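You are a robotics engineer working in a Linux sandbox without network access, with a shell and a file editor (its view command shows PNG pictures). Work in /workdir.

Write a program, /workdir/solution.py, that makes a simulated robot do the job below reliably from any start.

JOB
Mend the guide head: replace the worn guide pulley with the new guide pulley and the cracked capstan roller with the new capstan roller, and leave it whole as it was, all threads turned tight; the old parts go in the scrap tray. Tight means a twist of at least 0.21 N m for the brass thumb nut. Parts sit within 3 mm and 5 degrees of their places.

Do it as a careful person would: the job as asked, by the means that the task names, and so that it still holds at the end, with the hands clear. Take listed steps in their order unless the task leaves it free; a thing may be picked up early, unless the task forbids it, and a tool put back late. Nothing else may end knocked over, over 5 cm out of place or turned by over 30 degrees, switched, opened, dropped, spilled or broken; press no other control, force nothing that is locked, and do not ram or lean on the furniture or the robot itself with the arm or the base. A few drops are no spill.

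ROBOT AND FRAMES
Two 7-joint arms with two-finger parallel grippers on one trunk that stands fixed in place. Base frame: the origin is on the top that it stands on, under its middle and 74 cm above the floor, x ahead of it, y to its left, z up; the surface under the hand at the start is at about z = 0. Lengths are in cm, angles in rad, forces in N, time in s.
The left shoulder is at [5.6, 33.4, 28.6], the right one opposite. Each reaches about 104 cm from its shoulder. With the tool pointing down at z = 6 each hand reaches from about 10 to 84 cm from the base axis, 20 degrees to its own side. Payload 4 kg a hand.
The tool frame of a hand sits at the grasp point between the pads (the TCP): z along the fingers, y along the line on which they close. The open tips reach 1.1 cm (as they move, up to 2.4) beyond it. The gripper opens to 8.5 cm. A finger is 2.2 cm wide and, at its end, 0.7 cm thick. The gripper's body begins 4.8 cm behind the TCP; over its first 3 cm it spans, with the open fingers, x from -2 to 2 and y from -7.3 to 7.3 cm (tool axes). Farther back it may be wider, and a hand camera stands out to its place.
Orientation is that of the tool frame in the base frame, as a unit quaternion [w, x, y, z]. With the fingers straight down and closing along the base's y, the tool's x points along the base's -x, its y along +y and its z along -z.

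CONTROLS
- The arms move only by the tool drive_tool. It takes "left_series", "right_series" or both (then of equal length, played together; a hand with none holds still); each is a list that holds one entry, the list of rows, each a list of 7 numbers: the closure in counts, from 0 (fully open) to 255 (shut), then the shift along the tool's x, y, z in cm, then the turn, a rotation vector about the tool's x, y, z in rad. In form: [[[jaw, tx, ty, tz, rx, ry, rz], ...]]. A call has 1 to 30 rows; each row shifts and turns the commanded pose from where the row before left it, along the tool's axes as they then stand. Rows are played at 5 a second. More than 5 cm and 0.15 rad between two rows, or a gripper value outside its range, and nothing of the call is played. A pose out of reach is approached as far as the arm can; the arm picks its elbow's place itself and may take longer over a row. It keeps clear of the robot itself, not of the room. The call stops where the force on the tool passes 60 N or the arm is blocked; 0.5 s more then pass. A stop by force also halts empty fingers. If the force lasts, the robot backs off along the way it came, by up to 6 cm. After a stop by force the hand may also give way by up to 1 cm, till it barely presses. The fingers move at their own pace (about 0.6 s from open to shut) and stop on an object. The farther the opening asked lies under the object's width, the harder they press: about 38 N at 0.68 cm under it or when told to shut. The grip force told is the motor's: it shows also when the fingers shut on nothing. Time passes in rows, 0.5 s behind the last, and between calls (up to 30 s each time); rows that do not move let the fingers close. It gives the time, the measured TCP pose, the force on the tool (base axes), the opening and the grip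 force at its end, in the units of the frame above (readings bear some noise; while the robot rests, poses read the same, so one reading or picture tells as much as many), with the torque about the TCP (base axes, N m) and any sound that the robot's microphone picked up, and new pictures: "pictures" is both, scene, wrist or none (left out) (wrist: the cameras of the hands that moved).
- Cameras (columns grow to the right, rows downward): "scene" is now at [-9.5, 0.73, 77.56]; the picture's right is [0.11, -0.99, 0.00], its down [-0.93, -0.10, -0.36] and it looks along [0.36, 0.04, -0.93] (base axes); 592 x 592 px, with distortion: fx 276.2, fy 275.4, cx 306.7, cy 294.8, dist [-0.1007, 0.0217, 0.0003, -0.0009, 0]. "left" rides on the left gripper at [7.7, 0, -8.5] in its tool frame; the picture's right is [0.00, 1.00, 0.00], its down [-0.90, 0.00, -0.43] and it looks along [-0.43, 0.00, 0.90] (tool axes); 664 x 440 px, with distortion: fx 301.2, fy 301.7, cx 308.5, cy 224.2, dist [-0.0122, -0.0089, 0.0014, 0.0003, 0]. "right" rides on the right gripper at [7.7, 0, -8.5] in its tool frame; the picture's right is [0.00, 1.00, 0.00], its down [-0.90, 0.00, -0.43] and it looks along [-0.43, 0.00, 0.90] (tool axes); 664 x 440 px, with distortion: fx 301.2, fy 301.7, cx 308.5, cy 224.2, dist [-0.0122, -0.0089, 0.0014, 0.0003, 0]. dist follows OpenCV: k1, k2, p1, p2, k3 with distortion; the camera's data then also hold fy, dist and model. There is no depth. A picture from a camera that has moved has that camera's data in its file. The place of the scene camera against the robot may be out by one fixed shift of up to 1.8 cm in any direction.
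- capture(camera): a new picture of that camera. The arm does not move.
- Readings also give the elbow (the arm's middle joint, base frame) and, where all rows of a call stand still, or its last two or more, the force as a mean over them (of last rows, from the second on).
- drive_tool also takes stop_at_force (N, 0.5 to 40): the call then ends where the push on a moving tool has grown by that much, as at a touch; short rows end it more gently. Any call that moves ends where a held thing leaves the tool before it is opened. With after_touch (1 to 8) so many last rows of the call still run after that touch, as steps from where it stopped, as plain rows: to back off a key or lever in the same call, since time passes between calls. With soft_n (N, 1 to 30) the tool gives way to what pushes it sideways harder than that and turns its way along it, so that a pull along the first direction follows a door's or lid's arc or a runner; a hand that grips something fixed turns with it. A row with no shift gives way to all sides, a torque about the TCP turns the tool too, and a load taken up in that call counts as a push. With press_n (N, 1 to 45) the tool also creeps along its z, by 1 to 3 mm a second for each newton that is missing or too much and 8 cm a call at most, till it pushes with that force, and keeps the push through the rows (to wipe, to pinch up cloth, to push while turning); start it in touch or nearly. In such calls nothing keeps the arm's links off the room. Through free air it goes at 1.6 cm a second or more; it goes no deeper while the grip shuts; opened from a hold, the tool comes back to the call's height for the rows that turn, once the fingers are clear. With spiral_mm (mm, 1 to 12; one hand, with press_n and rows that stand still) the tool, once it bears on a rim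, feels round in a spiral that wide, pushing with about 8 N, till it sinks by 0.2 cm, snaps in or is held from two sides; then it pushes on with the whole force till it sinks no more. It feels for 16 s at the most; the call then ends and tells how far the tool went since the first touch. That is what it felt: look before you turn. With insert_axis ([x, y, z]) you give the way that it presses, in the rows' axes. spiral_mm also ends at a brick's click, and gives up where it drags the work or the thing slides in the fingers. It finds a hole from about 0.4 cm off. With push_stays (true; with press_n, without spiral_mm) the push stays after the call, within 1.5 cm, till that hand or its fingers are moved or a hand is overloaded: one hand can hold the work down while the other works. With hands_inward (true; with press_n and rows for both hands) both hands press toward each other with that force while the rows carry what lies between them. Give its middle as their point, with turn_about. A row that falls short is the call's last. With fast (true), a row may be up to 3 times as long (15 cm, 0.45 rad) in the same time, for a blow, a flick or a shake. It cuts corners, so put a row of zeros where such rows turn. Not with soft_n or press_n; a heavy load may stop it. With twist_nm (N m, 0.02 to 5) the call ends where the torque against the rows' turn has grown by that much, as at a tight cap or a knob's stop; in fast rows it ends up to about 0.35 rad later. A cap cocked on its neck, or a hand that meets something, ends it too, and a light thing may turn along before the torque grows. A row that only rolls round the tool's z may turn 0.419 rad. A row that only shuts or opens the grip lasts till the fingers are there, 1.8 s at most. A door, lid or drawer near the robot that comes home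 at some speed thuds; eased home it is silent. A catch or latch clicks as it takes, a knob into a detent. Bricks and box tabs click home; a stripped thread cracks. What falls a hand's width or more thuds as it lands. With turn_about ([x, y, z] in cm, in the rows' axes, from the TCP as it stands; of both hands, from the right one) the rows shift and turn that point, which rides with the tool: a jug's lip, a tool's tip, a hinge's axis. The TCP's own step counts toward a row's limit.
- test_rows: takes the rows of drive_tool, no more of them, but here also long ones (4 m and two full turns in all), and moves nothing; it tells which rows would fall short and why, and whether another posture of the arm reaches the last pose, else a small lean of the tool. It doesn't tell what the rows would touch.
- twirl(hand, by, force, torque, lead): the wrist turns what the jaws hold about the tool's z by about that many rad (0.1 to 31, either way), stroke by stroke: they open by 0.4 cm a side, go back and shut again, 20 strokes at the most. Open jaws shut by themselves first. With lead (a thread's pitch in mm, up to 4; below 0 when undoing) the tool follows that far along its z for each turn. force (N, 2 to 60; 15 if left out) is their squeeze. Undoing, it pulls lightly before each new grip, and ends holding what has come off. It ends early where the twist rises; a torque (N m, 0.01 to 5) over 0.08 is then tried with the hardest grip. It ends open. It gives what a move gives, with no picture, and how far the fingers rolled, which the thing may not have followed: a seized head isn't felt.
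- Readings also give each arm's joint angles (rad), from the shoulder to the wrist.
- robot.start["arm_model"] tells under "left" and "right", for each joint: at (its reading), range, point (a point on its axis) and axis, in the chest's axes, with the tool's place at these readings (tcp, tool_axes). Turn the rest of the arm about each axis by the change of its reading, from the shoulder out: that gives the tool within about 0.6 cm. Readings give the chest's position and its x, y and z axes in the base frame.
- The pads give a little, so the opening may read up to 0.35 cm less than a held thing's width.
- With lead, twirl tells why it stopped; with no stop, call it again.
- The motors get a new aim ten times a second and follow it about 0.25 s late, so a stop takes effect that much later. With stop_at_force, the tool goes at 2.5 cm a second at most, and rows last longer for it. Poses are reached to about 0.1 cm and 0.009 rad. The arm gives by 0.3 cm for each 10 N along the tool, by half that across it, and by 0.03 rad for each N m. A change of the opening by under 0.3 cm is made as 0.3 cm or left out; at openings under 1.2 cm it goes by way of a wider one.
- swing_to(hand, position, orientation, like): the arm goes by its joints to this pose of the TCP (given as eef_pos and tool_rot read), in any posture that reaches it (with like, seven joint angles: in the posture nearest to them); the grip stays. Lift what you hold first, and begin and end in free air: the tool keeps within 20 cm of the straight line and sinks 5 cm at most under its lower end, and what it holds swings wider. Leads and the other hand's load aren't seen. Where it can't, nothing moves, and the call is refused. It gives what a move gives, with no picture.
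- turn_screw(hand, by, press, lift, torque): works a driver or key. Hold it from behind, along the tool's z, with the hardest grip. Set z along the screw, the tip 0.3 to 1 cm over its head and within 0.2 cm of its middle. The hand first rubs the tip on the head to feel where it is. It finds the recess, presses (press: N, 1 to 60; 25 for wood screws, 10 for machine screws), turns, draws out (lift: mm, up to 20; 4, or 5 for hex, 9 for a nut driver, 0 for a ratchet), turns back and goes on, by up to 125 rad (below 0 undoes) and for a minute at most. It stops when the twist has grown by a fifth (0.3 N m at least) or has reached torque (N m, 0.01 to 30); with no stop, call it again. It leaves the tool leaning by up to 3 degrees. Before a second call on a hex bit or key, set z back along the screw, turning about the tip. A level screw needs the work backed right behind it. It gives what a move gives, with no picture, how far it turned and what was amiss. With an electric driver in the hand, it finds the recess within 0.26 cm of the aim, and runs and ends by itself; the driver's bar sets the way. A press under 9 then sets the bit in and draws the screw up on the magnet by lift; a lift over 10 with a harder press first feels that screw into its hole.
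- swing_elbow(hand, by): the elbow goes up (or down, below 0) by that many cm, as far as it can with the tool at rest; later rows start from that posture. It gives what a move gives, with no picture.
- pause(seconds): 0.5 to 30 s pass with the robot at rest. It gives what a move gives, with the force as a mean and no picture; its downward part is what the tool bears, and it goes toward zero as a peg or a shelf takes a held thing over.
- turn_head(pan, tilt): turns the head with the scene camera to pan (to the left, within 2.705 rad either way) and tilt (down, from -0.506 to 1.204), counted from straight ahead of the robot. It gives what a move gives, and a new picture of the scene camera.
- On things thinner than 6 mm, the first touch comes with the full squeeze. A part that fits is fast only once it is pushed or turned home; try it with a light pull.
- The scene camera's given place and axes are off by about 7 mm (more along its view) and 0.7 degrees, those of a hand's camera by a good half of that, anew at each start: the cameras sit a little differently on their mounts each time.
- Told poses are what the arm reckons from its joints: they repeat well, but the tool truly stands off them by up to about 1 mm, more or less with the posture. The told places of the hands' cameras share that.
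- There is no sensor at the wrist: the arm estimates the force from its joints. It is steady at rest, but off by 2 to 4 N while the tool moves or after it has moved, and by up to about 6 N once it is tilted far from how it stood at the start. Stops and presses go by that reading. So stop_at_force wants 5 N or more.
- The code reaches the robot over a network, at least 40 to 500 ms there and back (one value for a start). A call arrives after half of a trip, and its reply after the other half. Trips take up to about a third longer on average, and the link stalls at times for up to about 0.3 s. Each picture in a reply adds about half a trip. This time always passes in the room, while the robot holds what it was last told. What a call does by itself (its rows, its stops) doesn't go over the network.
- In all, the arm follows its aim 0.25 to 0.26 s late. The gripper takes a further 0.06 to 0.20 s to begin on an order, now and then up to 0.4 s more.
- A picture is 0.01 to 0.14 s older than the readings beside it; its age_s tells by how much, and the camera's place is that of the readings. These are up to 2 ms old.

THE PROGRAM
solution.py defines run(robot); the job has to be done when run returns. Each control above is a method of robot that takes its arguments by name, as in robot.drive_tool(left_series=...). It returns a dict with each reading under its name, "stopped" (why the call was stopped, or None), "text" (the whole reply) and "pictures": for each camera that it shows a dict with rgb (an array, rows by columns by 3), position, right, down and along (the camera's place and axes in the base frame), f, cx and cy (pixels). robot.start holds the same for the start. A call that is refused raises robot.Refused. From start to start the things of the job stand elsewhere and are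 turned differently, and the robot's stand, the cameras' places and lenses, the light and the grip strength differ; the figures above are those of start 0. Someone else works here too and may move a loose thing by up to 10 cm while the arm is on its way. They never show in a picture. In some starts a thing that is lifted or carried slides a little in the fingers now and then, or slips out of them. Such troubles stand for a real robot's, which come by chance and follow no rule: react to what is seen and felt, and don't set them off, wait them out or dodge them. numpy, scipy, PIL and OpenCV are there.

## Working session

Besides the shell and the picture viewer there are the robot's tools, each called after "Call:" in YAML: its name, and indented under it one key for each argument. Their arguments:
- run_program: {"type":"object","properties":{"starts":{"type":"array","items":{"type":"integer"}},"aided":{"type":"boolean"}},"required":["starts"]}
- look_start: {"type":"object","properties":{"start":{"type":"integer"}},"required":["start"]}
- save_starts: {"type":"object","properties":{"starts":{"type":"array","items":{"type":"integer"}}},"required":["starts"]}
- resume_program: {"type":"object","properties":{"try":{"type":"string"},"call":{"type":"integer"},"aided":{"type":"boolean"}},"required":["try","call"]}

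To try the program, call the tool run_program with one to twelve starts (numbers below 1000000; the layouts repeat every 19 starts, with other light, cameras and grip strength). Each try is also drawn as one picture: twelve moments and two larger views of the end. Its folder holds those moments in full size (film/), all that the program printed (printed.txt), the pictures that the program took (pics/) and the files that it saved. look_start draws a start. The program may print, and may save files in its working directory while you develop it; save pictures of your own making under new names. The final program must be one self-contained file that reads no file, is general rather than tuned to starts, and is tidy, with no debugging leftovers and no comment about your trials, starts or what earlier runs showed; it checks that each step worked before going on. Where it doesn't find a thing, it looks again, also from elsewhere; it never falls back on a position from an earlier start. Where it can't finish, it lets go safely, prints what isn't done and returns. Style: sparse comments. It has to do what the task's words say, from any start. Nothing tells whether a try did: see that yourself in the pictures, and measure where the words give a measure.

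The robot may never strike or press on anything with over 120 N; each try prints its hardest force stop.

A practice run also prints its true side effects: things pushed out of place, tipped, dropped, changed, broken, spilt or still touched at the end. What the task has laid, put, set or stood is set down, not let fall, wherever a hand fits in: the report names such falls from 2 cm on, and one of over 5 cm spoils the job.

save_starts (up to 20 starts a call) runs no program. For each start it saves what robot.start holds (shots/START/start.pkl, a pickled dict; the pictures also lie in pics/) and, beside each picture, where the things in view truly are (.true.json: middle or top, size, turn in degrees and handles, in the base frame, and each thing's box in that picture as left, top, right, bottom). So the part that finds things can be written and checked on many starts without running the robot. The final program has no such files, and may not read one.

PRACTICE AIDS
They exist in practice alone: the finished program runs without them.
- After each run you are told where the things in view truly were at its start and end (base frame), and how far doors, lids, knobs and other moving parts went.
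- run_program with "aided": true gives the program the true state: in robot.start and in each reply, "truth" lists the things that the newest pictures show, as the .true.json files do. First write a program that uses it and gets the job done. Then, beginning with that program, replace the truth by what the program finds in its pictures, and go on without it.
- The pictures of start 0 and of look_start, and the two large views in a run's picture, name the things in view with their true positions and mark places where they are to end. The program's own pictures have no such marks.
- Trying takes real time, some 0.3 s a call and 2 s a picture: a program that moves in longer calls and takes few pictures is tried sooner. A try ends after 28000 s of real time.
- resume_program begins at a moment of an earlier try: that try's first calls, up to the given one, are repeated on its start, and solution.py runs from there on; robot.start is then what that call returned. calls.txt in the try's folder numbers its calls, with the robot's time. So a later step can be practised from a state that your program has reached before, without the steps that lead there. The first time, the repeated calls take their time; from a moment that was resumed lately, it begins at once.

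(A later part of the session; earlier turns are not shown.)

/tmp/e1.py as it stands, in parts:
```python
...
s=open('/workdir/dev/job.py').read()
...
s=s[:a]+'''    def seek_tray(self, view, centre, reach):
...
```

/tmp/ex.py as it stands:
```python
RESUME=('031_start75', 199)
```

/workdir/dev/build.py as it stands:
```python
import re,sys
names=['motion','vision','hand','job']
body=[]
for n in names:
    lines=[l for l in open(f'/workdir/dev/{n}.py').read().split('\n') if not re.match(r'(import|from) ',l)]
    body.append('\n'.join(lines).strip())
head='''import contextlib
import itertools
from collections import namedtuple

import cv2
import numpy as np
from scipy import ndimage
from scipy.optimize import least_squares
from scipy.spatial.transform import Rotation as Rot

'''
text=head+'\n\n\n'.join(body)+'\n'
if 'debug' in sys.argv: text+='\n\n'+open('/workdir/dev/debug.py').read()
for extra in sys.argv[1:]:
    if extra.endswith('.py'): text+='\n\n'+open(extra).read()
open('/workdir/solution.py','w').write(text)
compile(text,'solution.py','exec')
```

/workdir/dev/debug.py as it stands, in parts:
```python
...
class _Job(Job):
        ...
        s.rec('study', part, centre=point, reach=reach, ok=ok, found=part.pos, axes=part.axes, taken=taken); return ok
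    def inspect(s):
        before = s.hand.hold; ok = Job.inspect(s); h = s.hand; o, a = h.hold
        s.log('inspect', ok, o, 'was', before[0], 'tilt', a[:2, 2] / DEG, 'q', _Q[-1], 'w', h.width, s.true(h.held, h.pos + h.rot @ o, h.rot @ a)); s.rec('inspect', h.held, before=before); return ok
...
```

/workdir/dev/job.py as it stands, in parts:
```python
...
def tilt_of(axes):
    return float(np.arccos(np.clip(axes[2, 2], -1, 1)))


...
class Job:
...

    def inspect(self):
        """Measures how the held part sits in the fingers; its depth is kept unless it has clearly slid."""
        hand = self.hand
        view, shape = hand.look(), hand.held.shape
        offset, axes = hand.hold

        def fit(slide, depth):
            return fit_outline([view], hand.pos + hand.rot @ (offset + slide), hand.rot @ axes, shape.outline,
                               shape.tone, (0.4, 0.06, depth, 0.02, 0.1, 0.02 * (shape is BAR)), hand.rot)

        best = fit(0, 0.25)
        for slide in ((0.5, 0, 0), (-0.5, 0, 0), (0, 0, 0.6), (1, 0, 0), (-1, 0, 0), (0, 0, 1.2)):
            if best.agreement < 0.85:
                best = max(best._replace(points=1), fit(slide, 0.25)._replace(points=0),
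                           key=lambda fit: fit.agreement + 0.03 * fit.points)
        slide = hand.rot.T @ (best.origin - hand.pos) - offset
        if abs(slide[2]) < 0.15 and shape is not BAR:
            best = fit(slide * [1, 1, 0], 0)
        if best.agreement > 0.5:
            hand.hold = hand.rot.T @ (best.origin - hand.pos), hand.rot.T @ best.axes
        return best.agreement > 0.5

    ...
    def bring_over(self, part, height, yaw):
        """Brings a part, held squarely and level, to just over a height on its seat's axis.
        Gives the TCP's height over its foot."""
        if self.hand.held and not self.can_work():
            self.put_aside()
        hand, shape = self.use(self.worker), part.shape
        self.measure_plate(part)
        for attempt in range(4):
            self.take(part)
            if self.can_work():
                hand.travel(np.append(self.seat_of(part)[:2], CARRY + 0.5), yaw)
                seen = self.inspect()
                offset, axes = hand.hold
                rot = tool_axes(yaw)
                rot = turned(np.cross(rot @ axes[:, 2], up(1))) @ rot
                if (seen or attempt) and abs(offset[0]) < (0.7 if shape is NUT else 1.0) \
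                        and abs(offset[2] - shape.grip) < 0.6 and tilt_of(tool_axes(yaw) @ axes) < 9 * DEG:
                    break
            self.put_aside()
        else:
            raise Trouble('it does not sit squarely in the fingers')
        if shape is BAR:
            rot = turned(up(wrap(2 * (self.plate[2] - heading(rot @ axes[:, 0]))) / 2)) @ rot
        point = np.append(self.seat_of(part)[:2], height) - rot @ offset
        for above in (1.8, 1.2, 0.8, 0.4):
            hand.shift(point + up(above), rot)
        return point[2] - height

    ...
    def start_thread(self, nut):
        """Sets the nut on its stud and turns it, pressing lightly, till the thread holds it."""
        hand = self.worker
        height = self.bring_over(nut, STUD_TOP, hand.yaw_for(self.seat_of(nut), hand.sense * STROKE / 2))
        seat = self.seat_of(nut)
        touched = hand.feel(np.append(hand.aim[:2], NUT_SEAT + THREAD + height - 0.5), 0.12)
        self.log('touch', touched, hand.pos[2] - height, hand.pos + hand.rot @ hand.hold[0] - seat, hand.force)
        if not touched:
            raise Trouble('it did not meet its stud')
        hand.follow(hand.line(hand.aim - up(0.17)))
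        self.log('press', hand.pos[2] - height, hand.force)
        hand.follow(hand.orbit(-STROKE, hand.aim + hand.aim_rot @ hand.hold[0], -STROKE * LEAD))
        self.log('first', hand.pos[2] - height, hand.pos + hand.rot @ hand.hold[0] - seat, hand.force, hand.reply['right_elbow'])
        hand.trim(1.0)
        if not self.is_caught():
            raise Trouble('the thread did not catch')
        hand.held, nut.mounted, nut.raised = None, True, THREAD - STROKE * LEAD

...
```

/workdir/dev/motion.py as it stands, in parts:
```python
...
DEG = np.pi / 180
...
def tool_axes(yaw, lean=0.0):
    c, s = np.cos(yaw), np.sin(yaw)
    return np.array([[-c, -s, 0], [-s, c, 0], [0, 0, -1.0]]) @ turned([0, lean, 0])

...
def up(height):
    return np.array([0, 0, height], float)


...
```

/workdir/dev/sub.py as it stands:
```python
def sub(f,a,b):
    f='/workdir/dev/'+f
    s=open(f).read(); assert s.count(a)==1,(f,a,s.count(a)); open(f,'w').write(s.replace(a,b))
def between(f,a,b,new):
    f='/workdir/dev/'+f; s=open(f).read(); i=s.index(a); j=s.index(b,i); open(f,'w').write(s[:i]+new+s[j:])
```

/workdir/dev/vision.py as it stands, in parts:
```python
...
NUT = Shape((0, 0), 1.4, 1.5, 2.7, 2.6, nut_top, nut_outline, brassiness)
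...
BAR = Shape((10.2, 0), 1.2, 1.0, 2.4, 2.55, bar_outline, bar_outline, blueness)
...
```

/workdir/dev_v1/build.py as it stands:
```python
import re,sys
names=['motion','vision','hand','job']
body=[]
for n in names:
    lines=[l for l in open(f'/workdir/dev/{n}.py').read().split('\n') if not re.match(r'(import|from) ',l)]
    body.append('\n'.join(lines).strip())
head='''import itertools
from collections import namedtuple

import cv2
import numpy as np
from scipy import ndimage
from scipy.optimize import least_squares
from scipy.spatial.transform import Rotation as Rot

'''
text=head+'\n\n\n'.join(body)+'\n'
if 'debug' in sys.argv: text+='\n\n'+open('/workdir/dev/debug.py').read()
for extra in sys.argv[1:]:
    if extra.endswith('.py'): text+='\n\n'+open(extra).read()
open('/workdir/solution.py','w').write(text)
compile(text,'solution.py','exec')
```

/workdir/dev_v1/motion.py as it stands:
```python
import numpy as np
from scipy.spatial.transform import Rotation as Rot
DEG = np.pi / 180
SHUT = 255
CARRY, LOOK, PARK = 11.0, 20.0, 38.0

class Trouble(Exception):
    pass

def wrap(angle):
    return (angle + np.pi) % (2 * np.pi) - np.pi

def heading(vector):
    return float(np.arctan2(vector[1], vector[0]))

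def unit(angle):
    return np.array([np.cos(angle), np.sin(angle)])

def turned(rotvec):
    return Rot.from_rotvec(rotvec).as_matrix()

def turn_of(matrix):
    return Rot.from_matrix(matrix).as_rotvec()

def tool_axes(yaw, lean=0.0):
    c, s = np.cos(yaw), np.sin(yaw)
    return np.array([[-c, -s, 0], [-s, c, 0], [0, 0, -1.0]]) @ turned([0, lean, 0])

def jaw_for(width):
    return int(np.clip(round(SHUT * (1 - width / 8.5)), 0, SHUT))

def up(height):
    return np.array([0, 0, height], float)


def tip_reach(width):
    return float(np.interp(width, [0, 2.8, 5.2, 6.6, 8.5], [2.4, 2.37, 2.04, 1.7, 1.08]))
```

```bash
cd /workdir; cat > /tmp/e.py <<'E'
from sub import *
J='job.py'
sub(J,'''    def inspect(self):
        """Measures how the held part sits in the fingers; its depth is kept unless it has clearly slid."""''','''    def inspect(self, tilt=0.1):
        """Measures how the held part sits in the fingers; its depth is kept unless it has clearly slid."""''')
sub(J,"(0.4, 0.06, depth, 0.02, 0.1, 0.02 * (shape is BAR))","(0.4, 0.06, depth, 0.02, tilt, 0.02 * (shape is BAR))")
sub(J,"                seen = self.inspect()\n","                # A glint on a nut's rim can look like a tilt, so a nut that was taken anew counts as level.\n                seen = self.inspect(0 if shape is NUT and attempt else 0.1)\n")
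sub(J,'''                if (seen or attempt) and abs(offset[0]) < (0.7 if shape is NUT else 1.0) \\
                        and abs(offset[2] - shape.grip) < 0.6 and tilt_of(tool_axes(yaw) @ axes) < 9 * DEG:
''','''                askew = abs(offset[0]), abs(offset[2] - shape.grip), tilt_of(tool_axes(yaw) @ axes) / DEG
                if (seen or attempt) and all(np.less(askew, (0.7, 0.6, 2.5) if shape is NUT else (1.0, 0.6, 9))):
''')
sub(J,"hand.aim - up(0.17)","hand.aim - up(0.22)")
sub('debug.py',"def inspect(s):\n        before = s.hand.hold; ok = Job.inspect(s)","def inspect(s, *a):\n        before = s.hand.hold; ok = Job.inspect(s, *a)")
E
dev/py /tmp/e.py; python3 dev/build.py debug /tmp/ex.py
```

```text
(no output)
```

Call:
resume_program:
  try: "031_start75"
  call: 199
  aided: true

```text
start 75: the program ran to its end; ended at 834 s after 273 calls; force stops 0; side effects: none; picture: runs/034_start75/film.png
truly, at the start (base frame, cm): guide pulley middle [20.5, 5.8, 2.3], turned -90.0 degrees; capstan roller middle [4.9, -23.4, 1.1], turned 88.0 degrees; guide pulley middle [33.4, -3.0, 1.1], turned 127.0 degrees; bridge bar middle [20.5, 0.0, 4.1], turned -90.0 degrees; brass thumb nut middle [20.5, 10.0, 5.3], turned -90.0 degrees; brass thumb nut middle [20.5, -10.0, 5.3], turned -90.0 degrees; worn guide pulley middle [20.5, -5.8, 2.3], turned -90.0 degrees; cracked capstan roller middle [20.5, 0.0, 2.3], turned -90.0 degrees; scrap tray top [21.0, 24.0, 0.4], turned -90.0 degrees; leaflet middle [50.6, 2.1, 13.3], turned -94.0 degrees; guide head plate middle [20.5, 0.0, 2.7], turned -90.0 degrees; clamp knob middle [24.0, 46.5, 1.0], turned 0.0 degrees; scrap tray middle [21.0, 24.0, 1.8], turned -90.0 degrees; patching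 chart middle [79.1, -13.0, 13.3], turned 90.0 degrees; brass collar middle [24.0, 55.5, 0.6], turned 0.0 degrees; leaflet middle [46.9, 70.0, 13.3], turned -90.0 degrees
truly, at the end (base frame, cm): guide pulley middle [20.3, 5.5, 2.3], turned -90.0 degrees; capstan roller middle [20.3, -0.3, 2.3], turned 103.0 degrees; guide pulley middle [20.3, -6.1, 2.3], turned 172.0 degrees; bridge bar middle [20.3, -0.4, 4.1], turned -90.0 degrees; brass thumb nut middle [20.3, 9.7, 5.3], turned 137.0 degrees; brass thumb nut middle [20.2, -10.3, 5.3], turned 109.0 degrees; worn guide pulley middle [18.4, 21.7, 1.5], turned -90.0 degrees; cracked capstan roller middle [23.8, 26.1, 1.5], turned -90.0 degrees; scrap tray top [21.0, 24.0, 0.4], turned -90.0 degrees; leaflet middle [46.9, 70.0, 13.3], turned -90.0 degrees; eight-way polishing jig middle [20.5, 70.0, 5.6], turned -90.0 degrees; brass collar middle [24.0, 55.5, 0.6], turned 0.0 degrees; clamp knob middle [24.0, 46.5, 1.0], turned 0.0 degrees; unpolished connector middle [14.0, 85.1, 3.6], turned -90.0 degrees
The guide head is mended.
```

```bash
cd /workdir; dev/L 034_start75 160 | head -40; for s in 57 60 66 70 73; do echo == $s; dev/L 031_start$s 150 | grep -B2 -A9 -E "PRINT.*slipped" | head -44; done
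```

```text
[200 399s] STEP fit the new capstan roller
[206 408s] spot new capstan roller True from z 20.06 [ 4.83 -23.44 0. ] q 0.40 err [-0.07 -0.04 0. ] tilt 0 yaw 88.0
[217 408s] grip right turn -15.00 lean -35.00 along 0 open 7.12 room 3.21 cost 3.24
[226 420s] set_down [32.33 -7.79 0. ] 270.15 lean -34.78 []
[228 424s] inspect False [ 0.62 -0. 2.71] was [ 0.62 -0. 2.71] tilt [-32.68 0.01] q 0.00 w 5.20 err [-0.05 -0.02 -0.05] tilt 0 yaw 103.0
[234 433s] spot new capstan roller True from z 12.04 [32.33 -7.71 0. ] q 1.00 err [-0.07 -0.01 0. ] tilt 0 yaw 103.0
[236 435s] spot new capstan roller True from z 20.04 [32.3 -7.74 0. ] q 1.00 err [-0.1 -0.04 0. ] tilt 0 yaw 103.0
[237 435s] spot nut True from z 20.04 [ 30.93 -13.53 0. ] q 1.00 err [-0.07 -0.03 -0.05] tilt 0 yaw 29.0
[237 435s] spot bridge bar True from z 20.04 [ 36.82 -28.79 0. ] q 0.88 err [-0.08 0.01 0. ] tilt 0 yaw -60.0
[238 435s] grip right turn 0.00 lean 0.00 along 0 open 7.12 room 2.03 cost 0.09
[248 447s] inspect True [-0.03 -0.07 2.45] was [0.04 0. 2.45] tilt [ 0.85 -0.31] q 1.00 w 5.20 err [-0.05 -0.04 -0.06] tilt 0 yaw 103.0
[252 450s] hover [-0.04 -0.01 3.5 ]
[253 455s] push -0.03 [-2.7 -0.9 1.5] stopped in row 23 (right hand): the force on the tool changed by as much as was asked; the commanded pose now lies on the 
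[254 455s] inspect True [ 0.01 -0.05 2.45] was [-0.03 -0.07 2.45] tilt [ 0.81 -0.46] q 0.90 w 5.20 err [-0.07 -0.03 -0.03] tilt 1 yaw 103.0
[254 455s] seated [ 0. 0.06 -0.03] 0.10
[262 463s] seat error [-0. 0.07 -0. ]
[262 463s] check new capstan roller True q 0.96 err [-0.06 -0.09 0. ] tilt 0 yaw 103.0
[262 463s] STEP refit the bridge bar
[268 472s] spot bridge bar True from z 20.08 [ 36.82 -28.8 0. ] q 1.00 err [-0.08 0. 0. ] tilt 0 yaw -60.0
[269 472s] spot nut False from z 20.08 [ 30.93 -13.53 0. ]
[270 472s] grip right turn 0.00 lean 0.00 along 0 open 4.40 room 6.39 cost 0.00
[280 484s] inspect True [ 0. -0.03 2.62] was [ 0.04 -0. 2.56] tilt [-0.23 -0.01] q 0.43 w 2.40 err [-0.06 -0.03 -0.05] tilt 1 yaw -90.0
[284 487s] hover [ 0.02 -0.01 2.13]
[285 491s] push -0.07 [-0.2 -2. 1.7] stopped in row 16 (right hand): the force on the tool changed by as much as was asked; the commanded pose now lies on the r
[286 491s] inspect True [ 0.02 -0.05 2.62] was [ 0. -0.03 2.62] tilt [-0.25 -0.35] q 0.48 w 2.40 err [-0.1 -0.02 -0.07] tilt 0 yaw -90.0
[286 491s] seated [ 0.06 -0.04 -0.07] 0.62
[294 499s] seat error [ 0.06 -0.04 -0.07]
[294 499s] check bridge bar True q 0.91 err [-0.16 0.01 0. ] tilt 0 yaw -90.0
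[294 499s] STEP screw a thumb nut tight
[298 503s] spot nut True from z 20.01 [ 30.94 -13.54 0. ] q 1.00 err [-0.06 -0.04 -0.05] tilt 0 yaw 29.0
[299 503s] grip right turn 0.00 lean 0.00 along 0 open 4.70 room 2.69 cost 0.00
[309 516s] inspect True [0.05 0.03 2.61] was [-0. 0. 2.61] tilt [-0.74 -0.18] q 0.97 w 2.76 err [-0.13 -0.02 0.05] tilt 1 yaw 129.0
[314 521s] touch True 5.19 [0.01 0.03 0.59] [-1.4 -2.6 -1.6]
[315 522s] press 5.18 [-1.6 -3.3 2.8]
[317 530s] first 5.11 [ 0.06 -0.09 0.51] [-2. -3.5 4.6] [6.0, -14.5, 66.4]
[352 612s] test 25.00 [-0.02 -0.1 2.62] [-2.5 -1. 0.2] False [20.89, -23.42, 66.8]
 # 357 619.90 stopped in row 2 (right hand): the torque grew by the amount asked; the commanded pose is now the measured one [20.27, -10.29, 7.26] [33.01, 65.21
[357 620s] test 3.43 [-0.06 -0.01 2.66] [-1.9 -1.9 -0.1] True [30.78, -27.71, 62.21]
 # 362 628.90 stopped in row 2 (right hand): the torque grew by the amount asked; the commanded pose is now the measured one [20.26, -10.32, 7.28] [33.01, 65.2,
[362 629s] test 0.23 [-0.07 -0.04 2.68] [-1.9 -1.4 -1.1] True [41.1, -29.58, 51.59]
== 57
[106 293s] STEP take off the bridge bar
 # 115 306.60 stopped in row 6 (right hand): the held thing left the tool; the commanded pose is now the measured one [30.43, 4.59, 8.29] [33.02, 65.1
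PRINT set_aside bridge bar: it slipped out of the fingers
[115 307s] RECOVER
[128 325s] study bridge bar [30.53 3.84 0. ] 3 True q 0.79 [30.47 4.68 4.11] [0.12 0. 0.99] fallen True err [-0.03 -0.12 0.01] tilt 0 yaw -90.0
[134 336s] seat error [ 0.02 0.04 -0.02]
[134 336s] check bridge bar True q 0.89 err [-0.04 -0.17 0. ] tilt 0 yaw -90.0
PRINT set_aside bridge bar: it has slid down onto its seat
[134 336s] RECOVER
[146 350s] set_down [42.43 10.64 0. ] 269.88 lean 0.08 []
[148 352s] inspect True [ 0.05 -0.05 2.64] was [-0.02 0. 2.59] tilt [ 0. -0.27] q 0.92 w 2.40 err [-0.09 -0.03 -0.02] tilt 0 yaw -90.0
[154 363s] spot bridge bar True from z 17.03 [42.41 10.66 0. ] q 1.00 err [ 0.01 -0.04 0. ] tilt 0 yaw -90.0
== 60
[260 494s] grip right turn 0.00 lean 0.00 along 0 open 4.40 room 4.00 cost 0.00
 # 268 502.70 stopped in row 4 (right hand): the held thing left the tool; the commanded pose is now the measured one [41.09, -9.15, 9.21] [32.97, 65.
PRINT mount bridge bar: it slipped out of the fingers
[268 503s] RECOVER
[285 527s] study bridge bar [40.85 -9.22 0. ] 3 True q 0.99 [40.86 -9.15 0.5 ] [0. 0. 1.] fallen False err [ 0.06 -0.05 0. ] tilt 0 yaw -90.0
[286 527s] spot nut True from z 30.07 [35.05 -3.17 0. ] q 1.00 err [ 0.15 -0.07 -0.05] tilt 0 yaw -13.0
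[287 527s] grip right turn 0.00 lean 0.00 along 0 open 4.40 room 4.18 cost 0.00
[297 546s] inspect True [-0.04 0.08 2.53] was [-0.01 0. 2.52] tilt [-0.59 0.06] q 0.94 w 2.41 err [ 0.07 -0.01 -0.02] tilt 0 yaw 90.0
[301 549s] hover [ 0. -0.06 2.09]
[302 553s] push -0.00 [ 0.9 -0.8 1.7] stopped in row 16 (right hand): the force on the tool changed by as much as was asked; the commanded pose now li
[303 553s] inspect True [-0.03 0.05 2.55] was [-0.04 0.08 2.53] tilt [-0.52 0.11] q 0.91 w 2.41 err [ 0.03 0.05 -0.02] tilt 0 yaw 90.0
[303 553s] seated [-0.05 -0.02 -0.02] 0.12
--
[316 566s] grip right turn 0.00 lean 0.00 along 0 open 4.70 room 4.15 cost 0.00
 # 324 574.80 stopped in row 4 (right hand): the held thing left the tool; the commanded pose is now the measured one [35.05, -2.99, 9.67] [32.97, 65.
PRINT screw_on nut: it slipped out of the fingers
[324 575s] RECOVER
[338 594s] study nut [28.24 -4.5 0. ] 3 True q 0.86 [28.02 -4.7 0.76] [-0. 0. -1.] fallen True err [ 0.02 0. -0.04] tilt 180 yaw -32.0
[339 594s] grip right turn 60.00 lean -35.00 along 0 open 4.70 room 2.77 cost 5.75
[346 614s] set_down [26.13 -4.75 0. ] 300.11 lean 54.77 []
[363 646s] study nut [26.04 -3.95 0. ] 3 True q 0.85 [26.1 -4.05 1.4 ] [-0.5 0.87 0. ] fallen True err [0.1 0.05 0. ] tilt 90 yaw -150.0
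[364 646s] grip right turn 180.00 lean -25.00 along 0 open 4.70 room 2.61 cost 2.55
[371 665s] set_down [26.13 -4.75 0. ] 300.11 lean 60.00 []
[388 697s] study nut [25.94 -4.67 0. ] 3 True q 0.91 [25.9 -4.72 0.75] [0. 0. 1.] fallen False err [-0. 0.08 -0.05] tilt 0 yaw 142.0
[389 697s] grip right turn 0.00 lean 0.00 along 0 open 4.70 room 4.54 cost 0.00
== 66
[117 339s] set_down [19.94 -5.29 0. ] 270.37 lean 0.08 []
 # 118 342.00 stopped in row 4 (right hand): the held thing left the tool; the commanded pose is now the measured one [24.37, 1.06, 9.66] [33.0, 65.2,
PRINT set_aside bridge bar: it slipped out of the fingers
[118 342s] RECOVER
[130 363s] study bridge bar [24.35 5.03 0. ] 3 True q 0.98 [24.33 5.45 0.93] [-0.36 -0.03 0.93] fallen True err [-0.07 0.05 0.03] tilt 159 yaw -86.0
[131 363s] spot nut True from z 30.02 [34.94 -8.07 0. ] q 1.00 err [-0.06 0.03 -0.05] tilt 0 yaw -13.0
[131 363s] spot nut True from z 30.02 [16.96 14.18 0. ] q 0.98 err [-0.04 -0.02 -0.05] tilt 0 yaw -13.0
[131 363s] spot new guide pulley True from z 30.02 [41.86 1.58 0. ] q 0.35 err [-0.04 0.08 0. ] tilt 0 yaw -180.0
[131 363s] spot new capstan roller True from z 30.02 [7.8 8.13 0. ] q 0.41 err [0. 0.03 0. ] tilt 0 yaw -2.0
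[132 363s] grip right turn 0.00 lean 0.00 along 0 open 4.40 room -0.42 cost 8.39
[141 383s] set_down [19.94 -5.29 0. ] 270.37 lean 0.09 []
[158 421s] study bridge bar [20.14 -5.29 0. ] 3 True q 0.97 [20.12 -5.34 0.5 ] [0. 0. 1.] fallen False err [ 0.02 0.06 -0.4 ] tilt 162 yaw 90.0
--
[343 730s] RECOVER
 # 351 746.80 stopped in row 9 (right hand): the held thing left the tool; the commanded pose is now the measured one [30.49, 6.29, 26.17] [32.99, 65.
PRINT screw_on nut: it slipped out of the fingers
[351 747s] RECOVER
 # 352 748.10 heard: thud [30.48, 6.32, 26.21] [33.0, 65.19, 37.97]
PRINT screw_on nut: the plate could not be measured
[362 765s] RECOVER
PRINT screw_on nut: the plate could not be measured
[373 782s] RECOVER
PRINT screw_on nut: the plate could not be measured
[384 799s] RECOVER
PRINT screw_on nut: the plate could not be measured
== 70
[179 370s] grip right turn 45.00 lean 0.00 along 0 open 6.72 room 2.94 cost 0.09
 # 187 383.90 stopped in row 4 (right hand): the held thing left the tool; the commanded pose is now the measured one [13.89, -4.66, 9.65] [32.98, 65.
PRINT mount new guide pulley: it slipped out of the fingers
[187 384s] RECOVER
[201 405s] study new guide pulley [13.92 -4.71 0. ] 3 True q 0.93 [13.93 -4.69 1.1 ] [0. 0. 1.] fallen False err [-0.07 0.01 0. ] tilt 0 yaw -71.0
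[202 405s] grip right turn 45.00 lean 0.00 along 0 open 6.72 room 2.83 cost 0.09
[212 423s] inspect True [-0.05 -0.04 2.39] was [ 0.03 -0.01 2.39] tilt [-0.38 0.18] q 1.00 w 4.68 err [-0.06 0.03 -0.02] tilt 0 yaw -116.0
[216 427s] hover [-0.05 -0.04 3.55]
[217 432s] push -0.02 [ 0.8 -0.9 1.3] stopped in row 23 (right hand): the force on the tool changed by as much as was asked; the commanded pose now li
[218 432s] inspect True [-0.06 -0.04 2.39] was [-0.05 -0.04 2.39] tilt [-0.27 0.26] q 0.85 w 4.68 err [-0.1 0.02 -0.02] tilt 0 yaw -116.0
[218 432s] seated [ 0.04 -0.02 -0.02] 0.23
[224 438s] seat error [ 0.06 -0.08 -0.2 ]
--
 ! 263 drive_tool [0.539, 0.541, -0.035, 2.513, 0.213, 0.089, 0.792] [26.54, -19.81, 2.39]
 # 264 493.50 stopped in row 4 (right hand): the held thing left the tool; the commanded pose is now the measured one [26.49, -19.91, 9.58] [32.99, 65
PRINT mount new capstan roller: it slipped out of the fingers
[264 494s] RECOVER
[280 513s] study new capstan roller [ 26.41 -19.85 0. ] 3 True q 0.88 [ 26.23 -20.03 1.1 ] [ 0. -0. 1.] fallen False err [-0.07 0.07 0. ] tilt 0 yaw 1
[281 513s] spot nut True from z 12.46 [ 35.93 -27.29 0. ] q 0.62 err [-0.07 -0.19 -0.05] tilt 0 yaw -53.0
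[281 513s] spot bridge bar False from z 12.46 [ 35.76 -12.26 0. ]
[282 513s] grip right turn -30.00 lean -15.00 along 0 open 7.12 room 3.50 cost 2.29
[291 528s] set_down [16.23 -4.76 0. ] 180.12 lean -14.82 []
[293 533s] inspect True [0.29 0.06 2.56] was [0.34 0. 2.56] tilt [-14.61 0.27] q 1.00 w 5.15 err [-0.09 -0. 0.01] tilt 1 yaw 82.0
[299 542s] spot new capstan roller True from z 12.02 [16.23 -4.82 0. ] q 1.00 err [-0.07 -0.02 0. ] tilt 0 yaw 82.0
[301 544s] spot new capstan roller True from z 20.02 [16.21 -4.83 0. ] q 1.00 err [-0.09 -0.03 0. ] tilt 0 yaw 82.0
== 73
[98 277s] set_down [ 28.4 -10.73 0. ] 269.96 lean 0.05 []
 # 99 280.60 stopped in row 6 (right hand): the held thing left the tool; the commanded pose is now the measured one [26.2, 15.88, 9.63] [32.98, 65.2,
PRINT set_aside nut: it slipped out of the fingers
[99 281s] RECOVER
[111 295s] study nut [26.97 21.07 0. ] 3 True q 0.91 [25.78 20.15 5.25] [-0. -0.02 1. ] fallen True err [-0.02 -0.05 -0.15] tilt 0 yaw 110.0
[112 295s] grip right turn 0.00 lean 0.00 along 0 open 4.70 room 0.86 cost 0.63
[118 323s] set_down [ 28.4 -10.73 0. ] 269.96 lean -1.36 []
[135 354s] study nut [ 28.45 -10.65 0. ] 3 True q 0.95 [ 28.39 -10.78 0.75] [0. 0. 1.] fallen False err [-0.11 0.02 -0.05] tilt 0 yaw 110.0
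[136 354s] spot nut True from z 12.52 [31.39 -3.11 0. ] q 0.65 err [-0.01 -0.01 -0.05] tilt 0 yaw -18.0
[136 354s] spot new guide pulley True from z 12.52 [19.64 -4.4 0. ] q 0.69 err [-0.06 -0.1 0. ] tilt 0 yaw -32.0
[137 354s] grip right turn 0.00 lean 0.00 along 0 open 4.70 room 4.87 cost 0.00
[146 369s] set_down [ 28.4 -10.73 0. ] 269.96 lean 0.00 []
--
[325 595s] grip right turn 0.00 lean 0.00 along 0 open 4.70 room 4.77 cost 0.00
 # 334 606.00 stopped in row 5 (right hand): the held thing left the tool; the commanded pose is now the measured one [30.0, -1.33, 10.08] [32.97, 65.
PRINT screw_on nut: it slipped out of the fingers
[334 606s] RECOVER
[348 626s] study nut [32.22 -1.95 0. ] 3 True q 0.95 [32.21 -2.06 0.75] [0. 0. 1.] fallen False err [-0.09 0.04 -0.05] tilt 0 yaw 0.0
[349 626s] spot nut True from z 12.47 [ 28.42 -10.87 0. ] q 1.00 err [ 0.02 -0.07 -0.05] tilt 0 yaw 109.0
[350 626s] grip right turn 0.00 lean 0.00 along 0 open 4.70 room 3.77 cost 0.00
[360 646s] inspect True [ 0.04 -0.05 2.62] was [ 0.02 -0. 2.62] tilt [-0.88 -0.1 ] q 1.00 w 2.76 err [-0.06 -0.09 -0.01] tilt 0 yaw 106.0
[365 651s] touch True 5.41 [-0.07 -0.02 0.81] [-0.8 0.2 -2.3]
[366 652s] press 5.24 [ 2.3 -0.2 -1.3]
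[368 660s] first 5.12 [0.06 0.06 0.52] [ 1.4 1.3 -3.8] [16.41, -12.4, 63.81]
[405 749s] test 25.00 [-0.02 -0.04 2.68] [ 0.5 -0.9 -0.6] False [27.02, -16.62, 61.2]
```

```bash
cd /workdir && ls && wc -l dev/*.py && cat dev/build.py
```

```text
dev
dev_v1
lay.py
pics
runs
shots
solution.py
start0
    23 dev/build.py
    32 dev/data.py
    91 dev/debug.py
    13 dev/fake.py
    27 dev/geo.py
   210 dev/hand.py
   980 dev/job.py
    57 dev/lib0.py
    72 dev/lib1.py
    19 dev/lint.py
    10 dev/mont.py
    39 dev/motion.py
    30 dev/stress.py
     5 dev/sub.py
   448 dev/vision.py
  2056 total
import re,sys
names=['motion','vision','hand','job']
body=[]
for n in names:
    lines=[l for l in open(f'/workdir/dev/{n}.py').read().split('\n') if not re.match(r'(import|from) ',l)]
    body.append('\n'.join(lines).strip())
head='''import contextlib
import itertools
from collections import namedtuple

import cv2
import numpy as np
from scipy import ndimage
from scipy.optimize import least_squares
from scipy.spatial.transform import Rotation as Rot

'''
text=head+'\n\n\n'.join(body)+'\n'
if 'debug' in sys.argv: text+='\n\n'+open('/workdir/dev/debug.py').read()
for extra in sys.argv[1:]:
    if extra.endswith('.py'): text+='\n\n'+open(extra).read()
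open('/workdir/solution.py','w').write(text)
compile(text,'solution.py','exec')
```

```bash
cd /workdir && cat dev/motion.py
```

```text
import numpy as np
from scipy.spatial.transform import Rotation as Rot
DEG = np.pi / 180
SHUT = 255
CARRY, CLOSE, LOOK, PARK = 9.6, 11.0, 20.0, 38.0
UPPER_ARM, FOREARM, HAND_LENGTH = 42.5, 31.0, 31.0
BENCH_MIDDLE = np.array([25.0, 0.0])

class Trouble(Exception):
    pass

def wrap(angle):
    return (angle + np.pi) % (2 * np.pi) - np.pi

def heading(vector):
    return float(np.arctan2(vector[1], vector[0]))

def unit(angle):
    return np.array([np.cos(angle), np.sin(angle)])

def turned(rotvec):
    return Rot.from_rotvec(rotvec).as_matrix()

def turn_of(matrix):
    return Rot.from_matrix(matrix).as_rotvec()

def tool_axes(yaw, lean=0.0):
    c, s = np.cos(yaw), np.sin(yaw)
    return np.array([[-c, -s, 0], [-s, c, 0], [0, 0, -1.0]]) @ turned([0, lean, 0])

def jaw_for(width):
    return int(np.clip(round(SHUT * (1 - width / 8.5)), 0, SHUT))

def up(height):
    return np.array([0, 0, height], float)


def tip_reach(width):
    return float(np.interp(width, [0, 2.8, 5.2, 6.6, 8.5], [2.4, 2.37, 2.04, 1.7, 1.08]))
```

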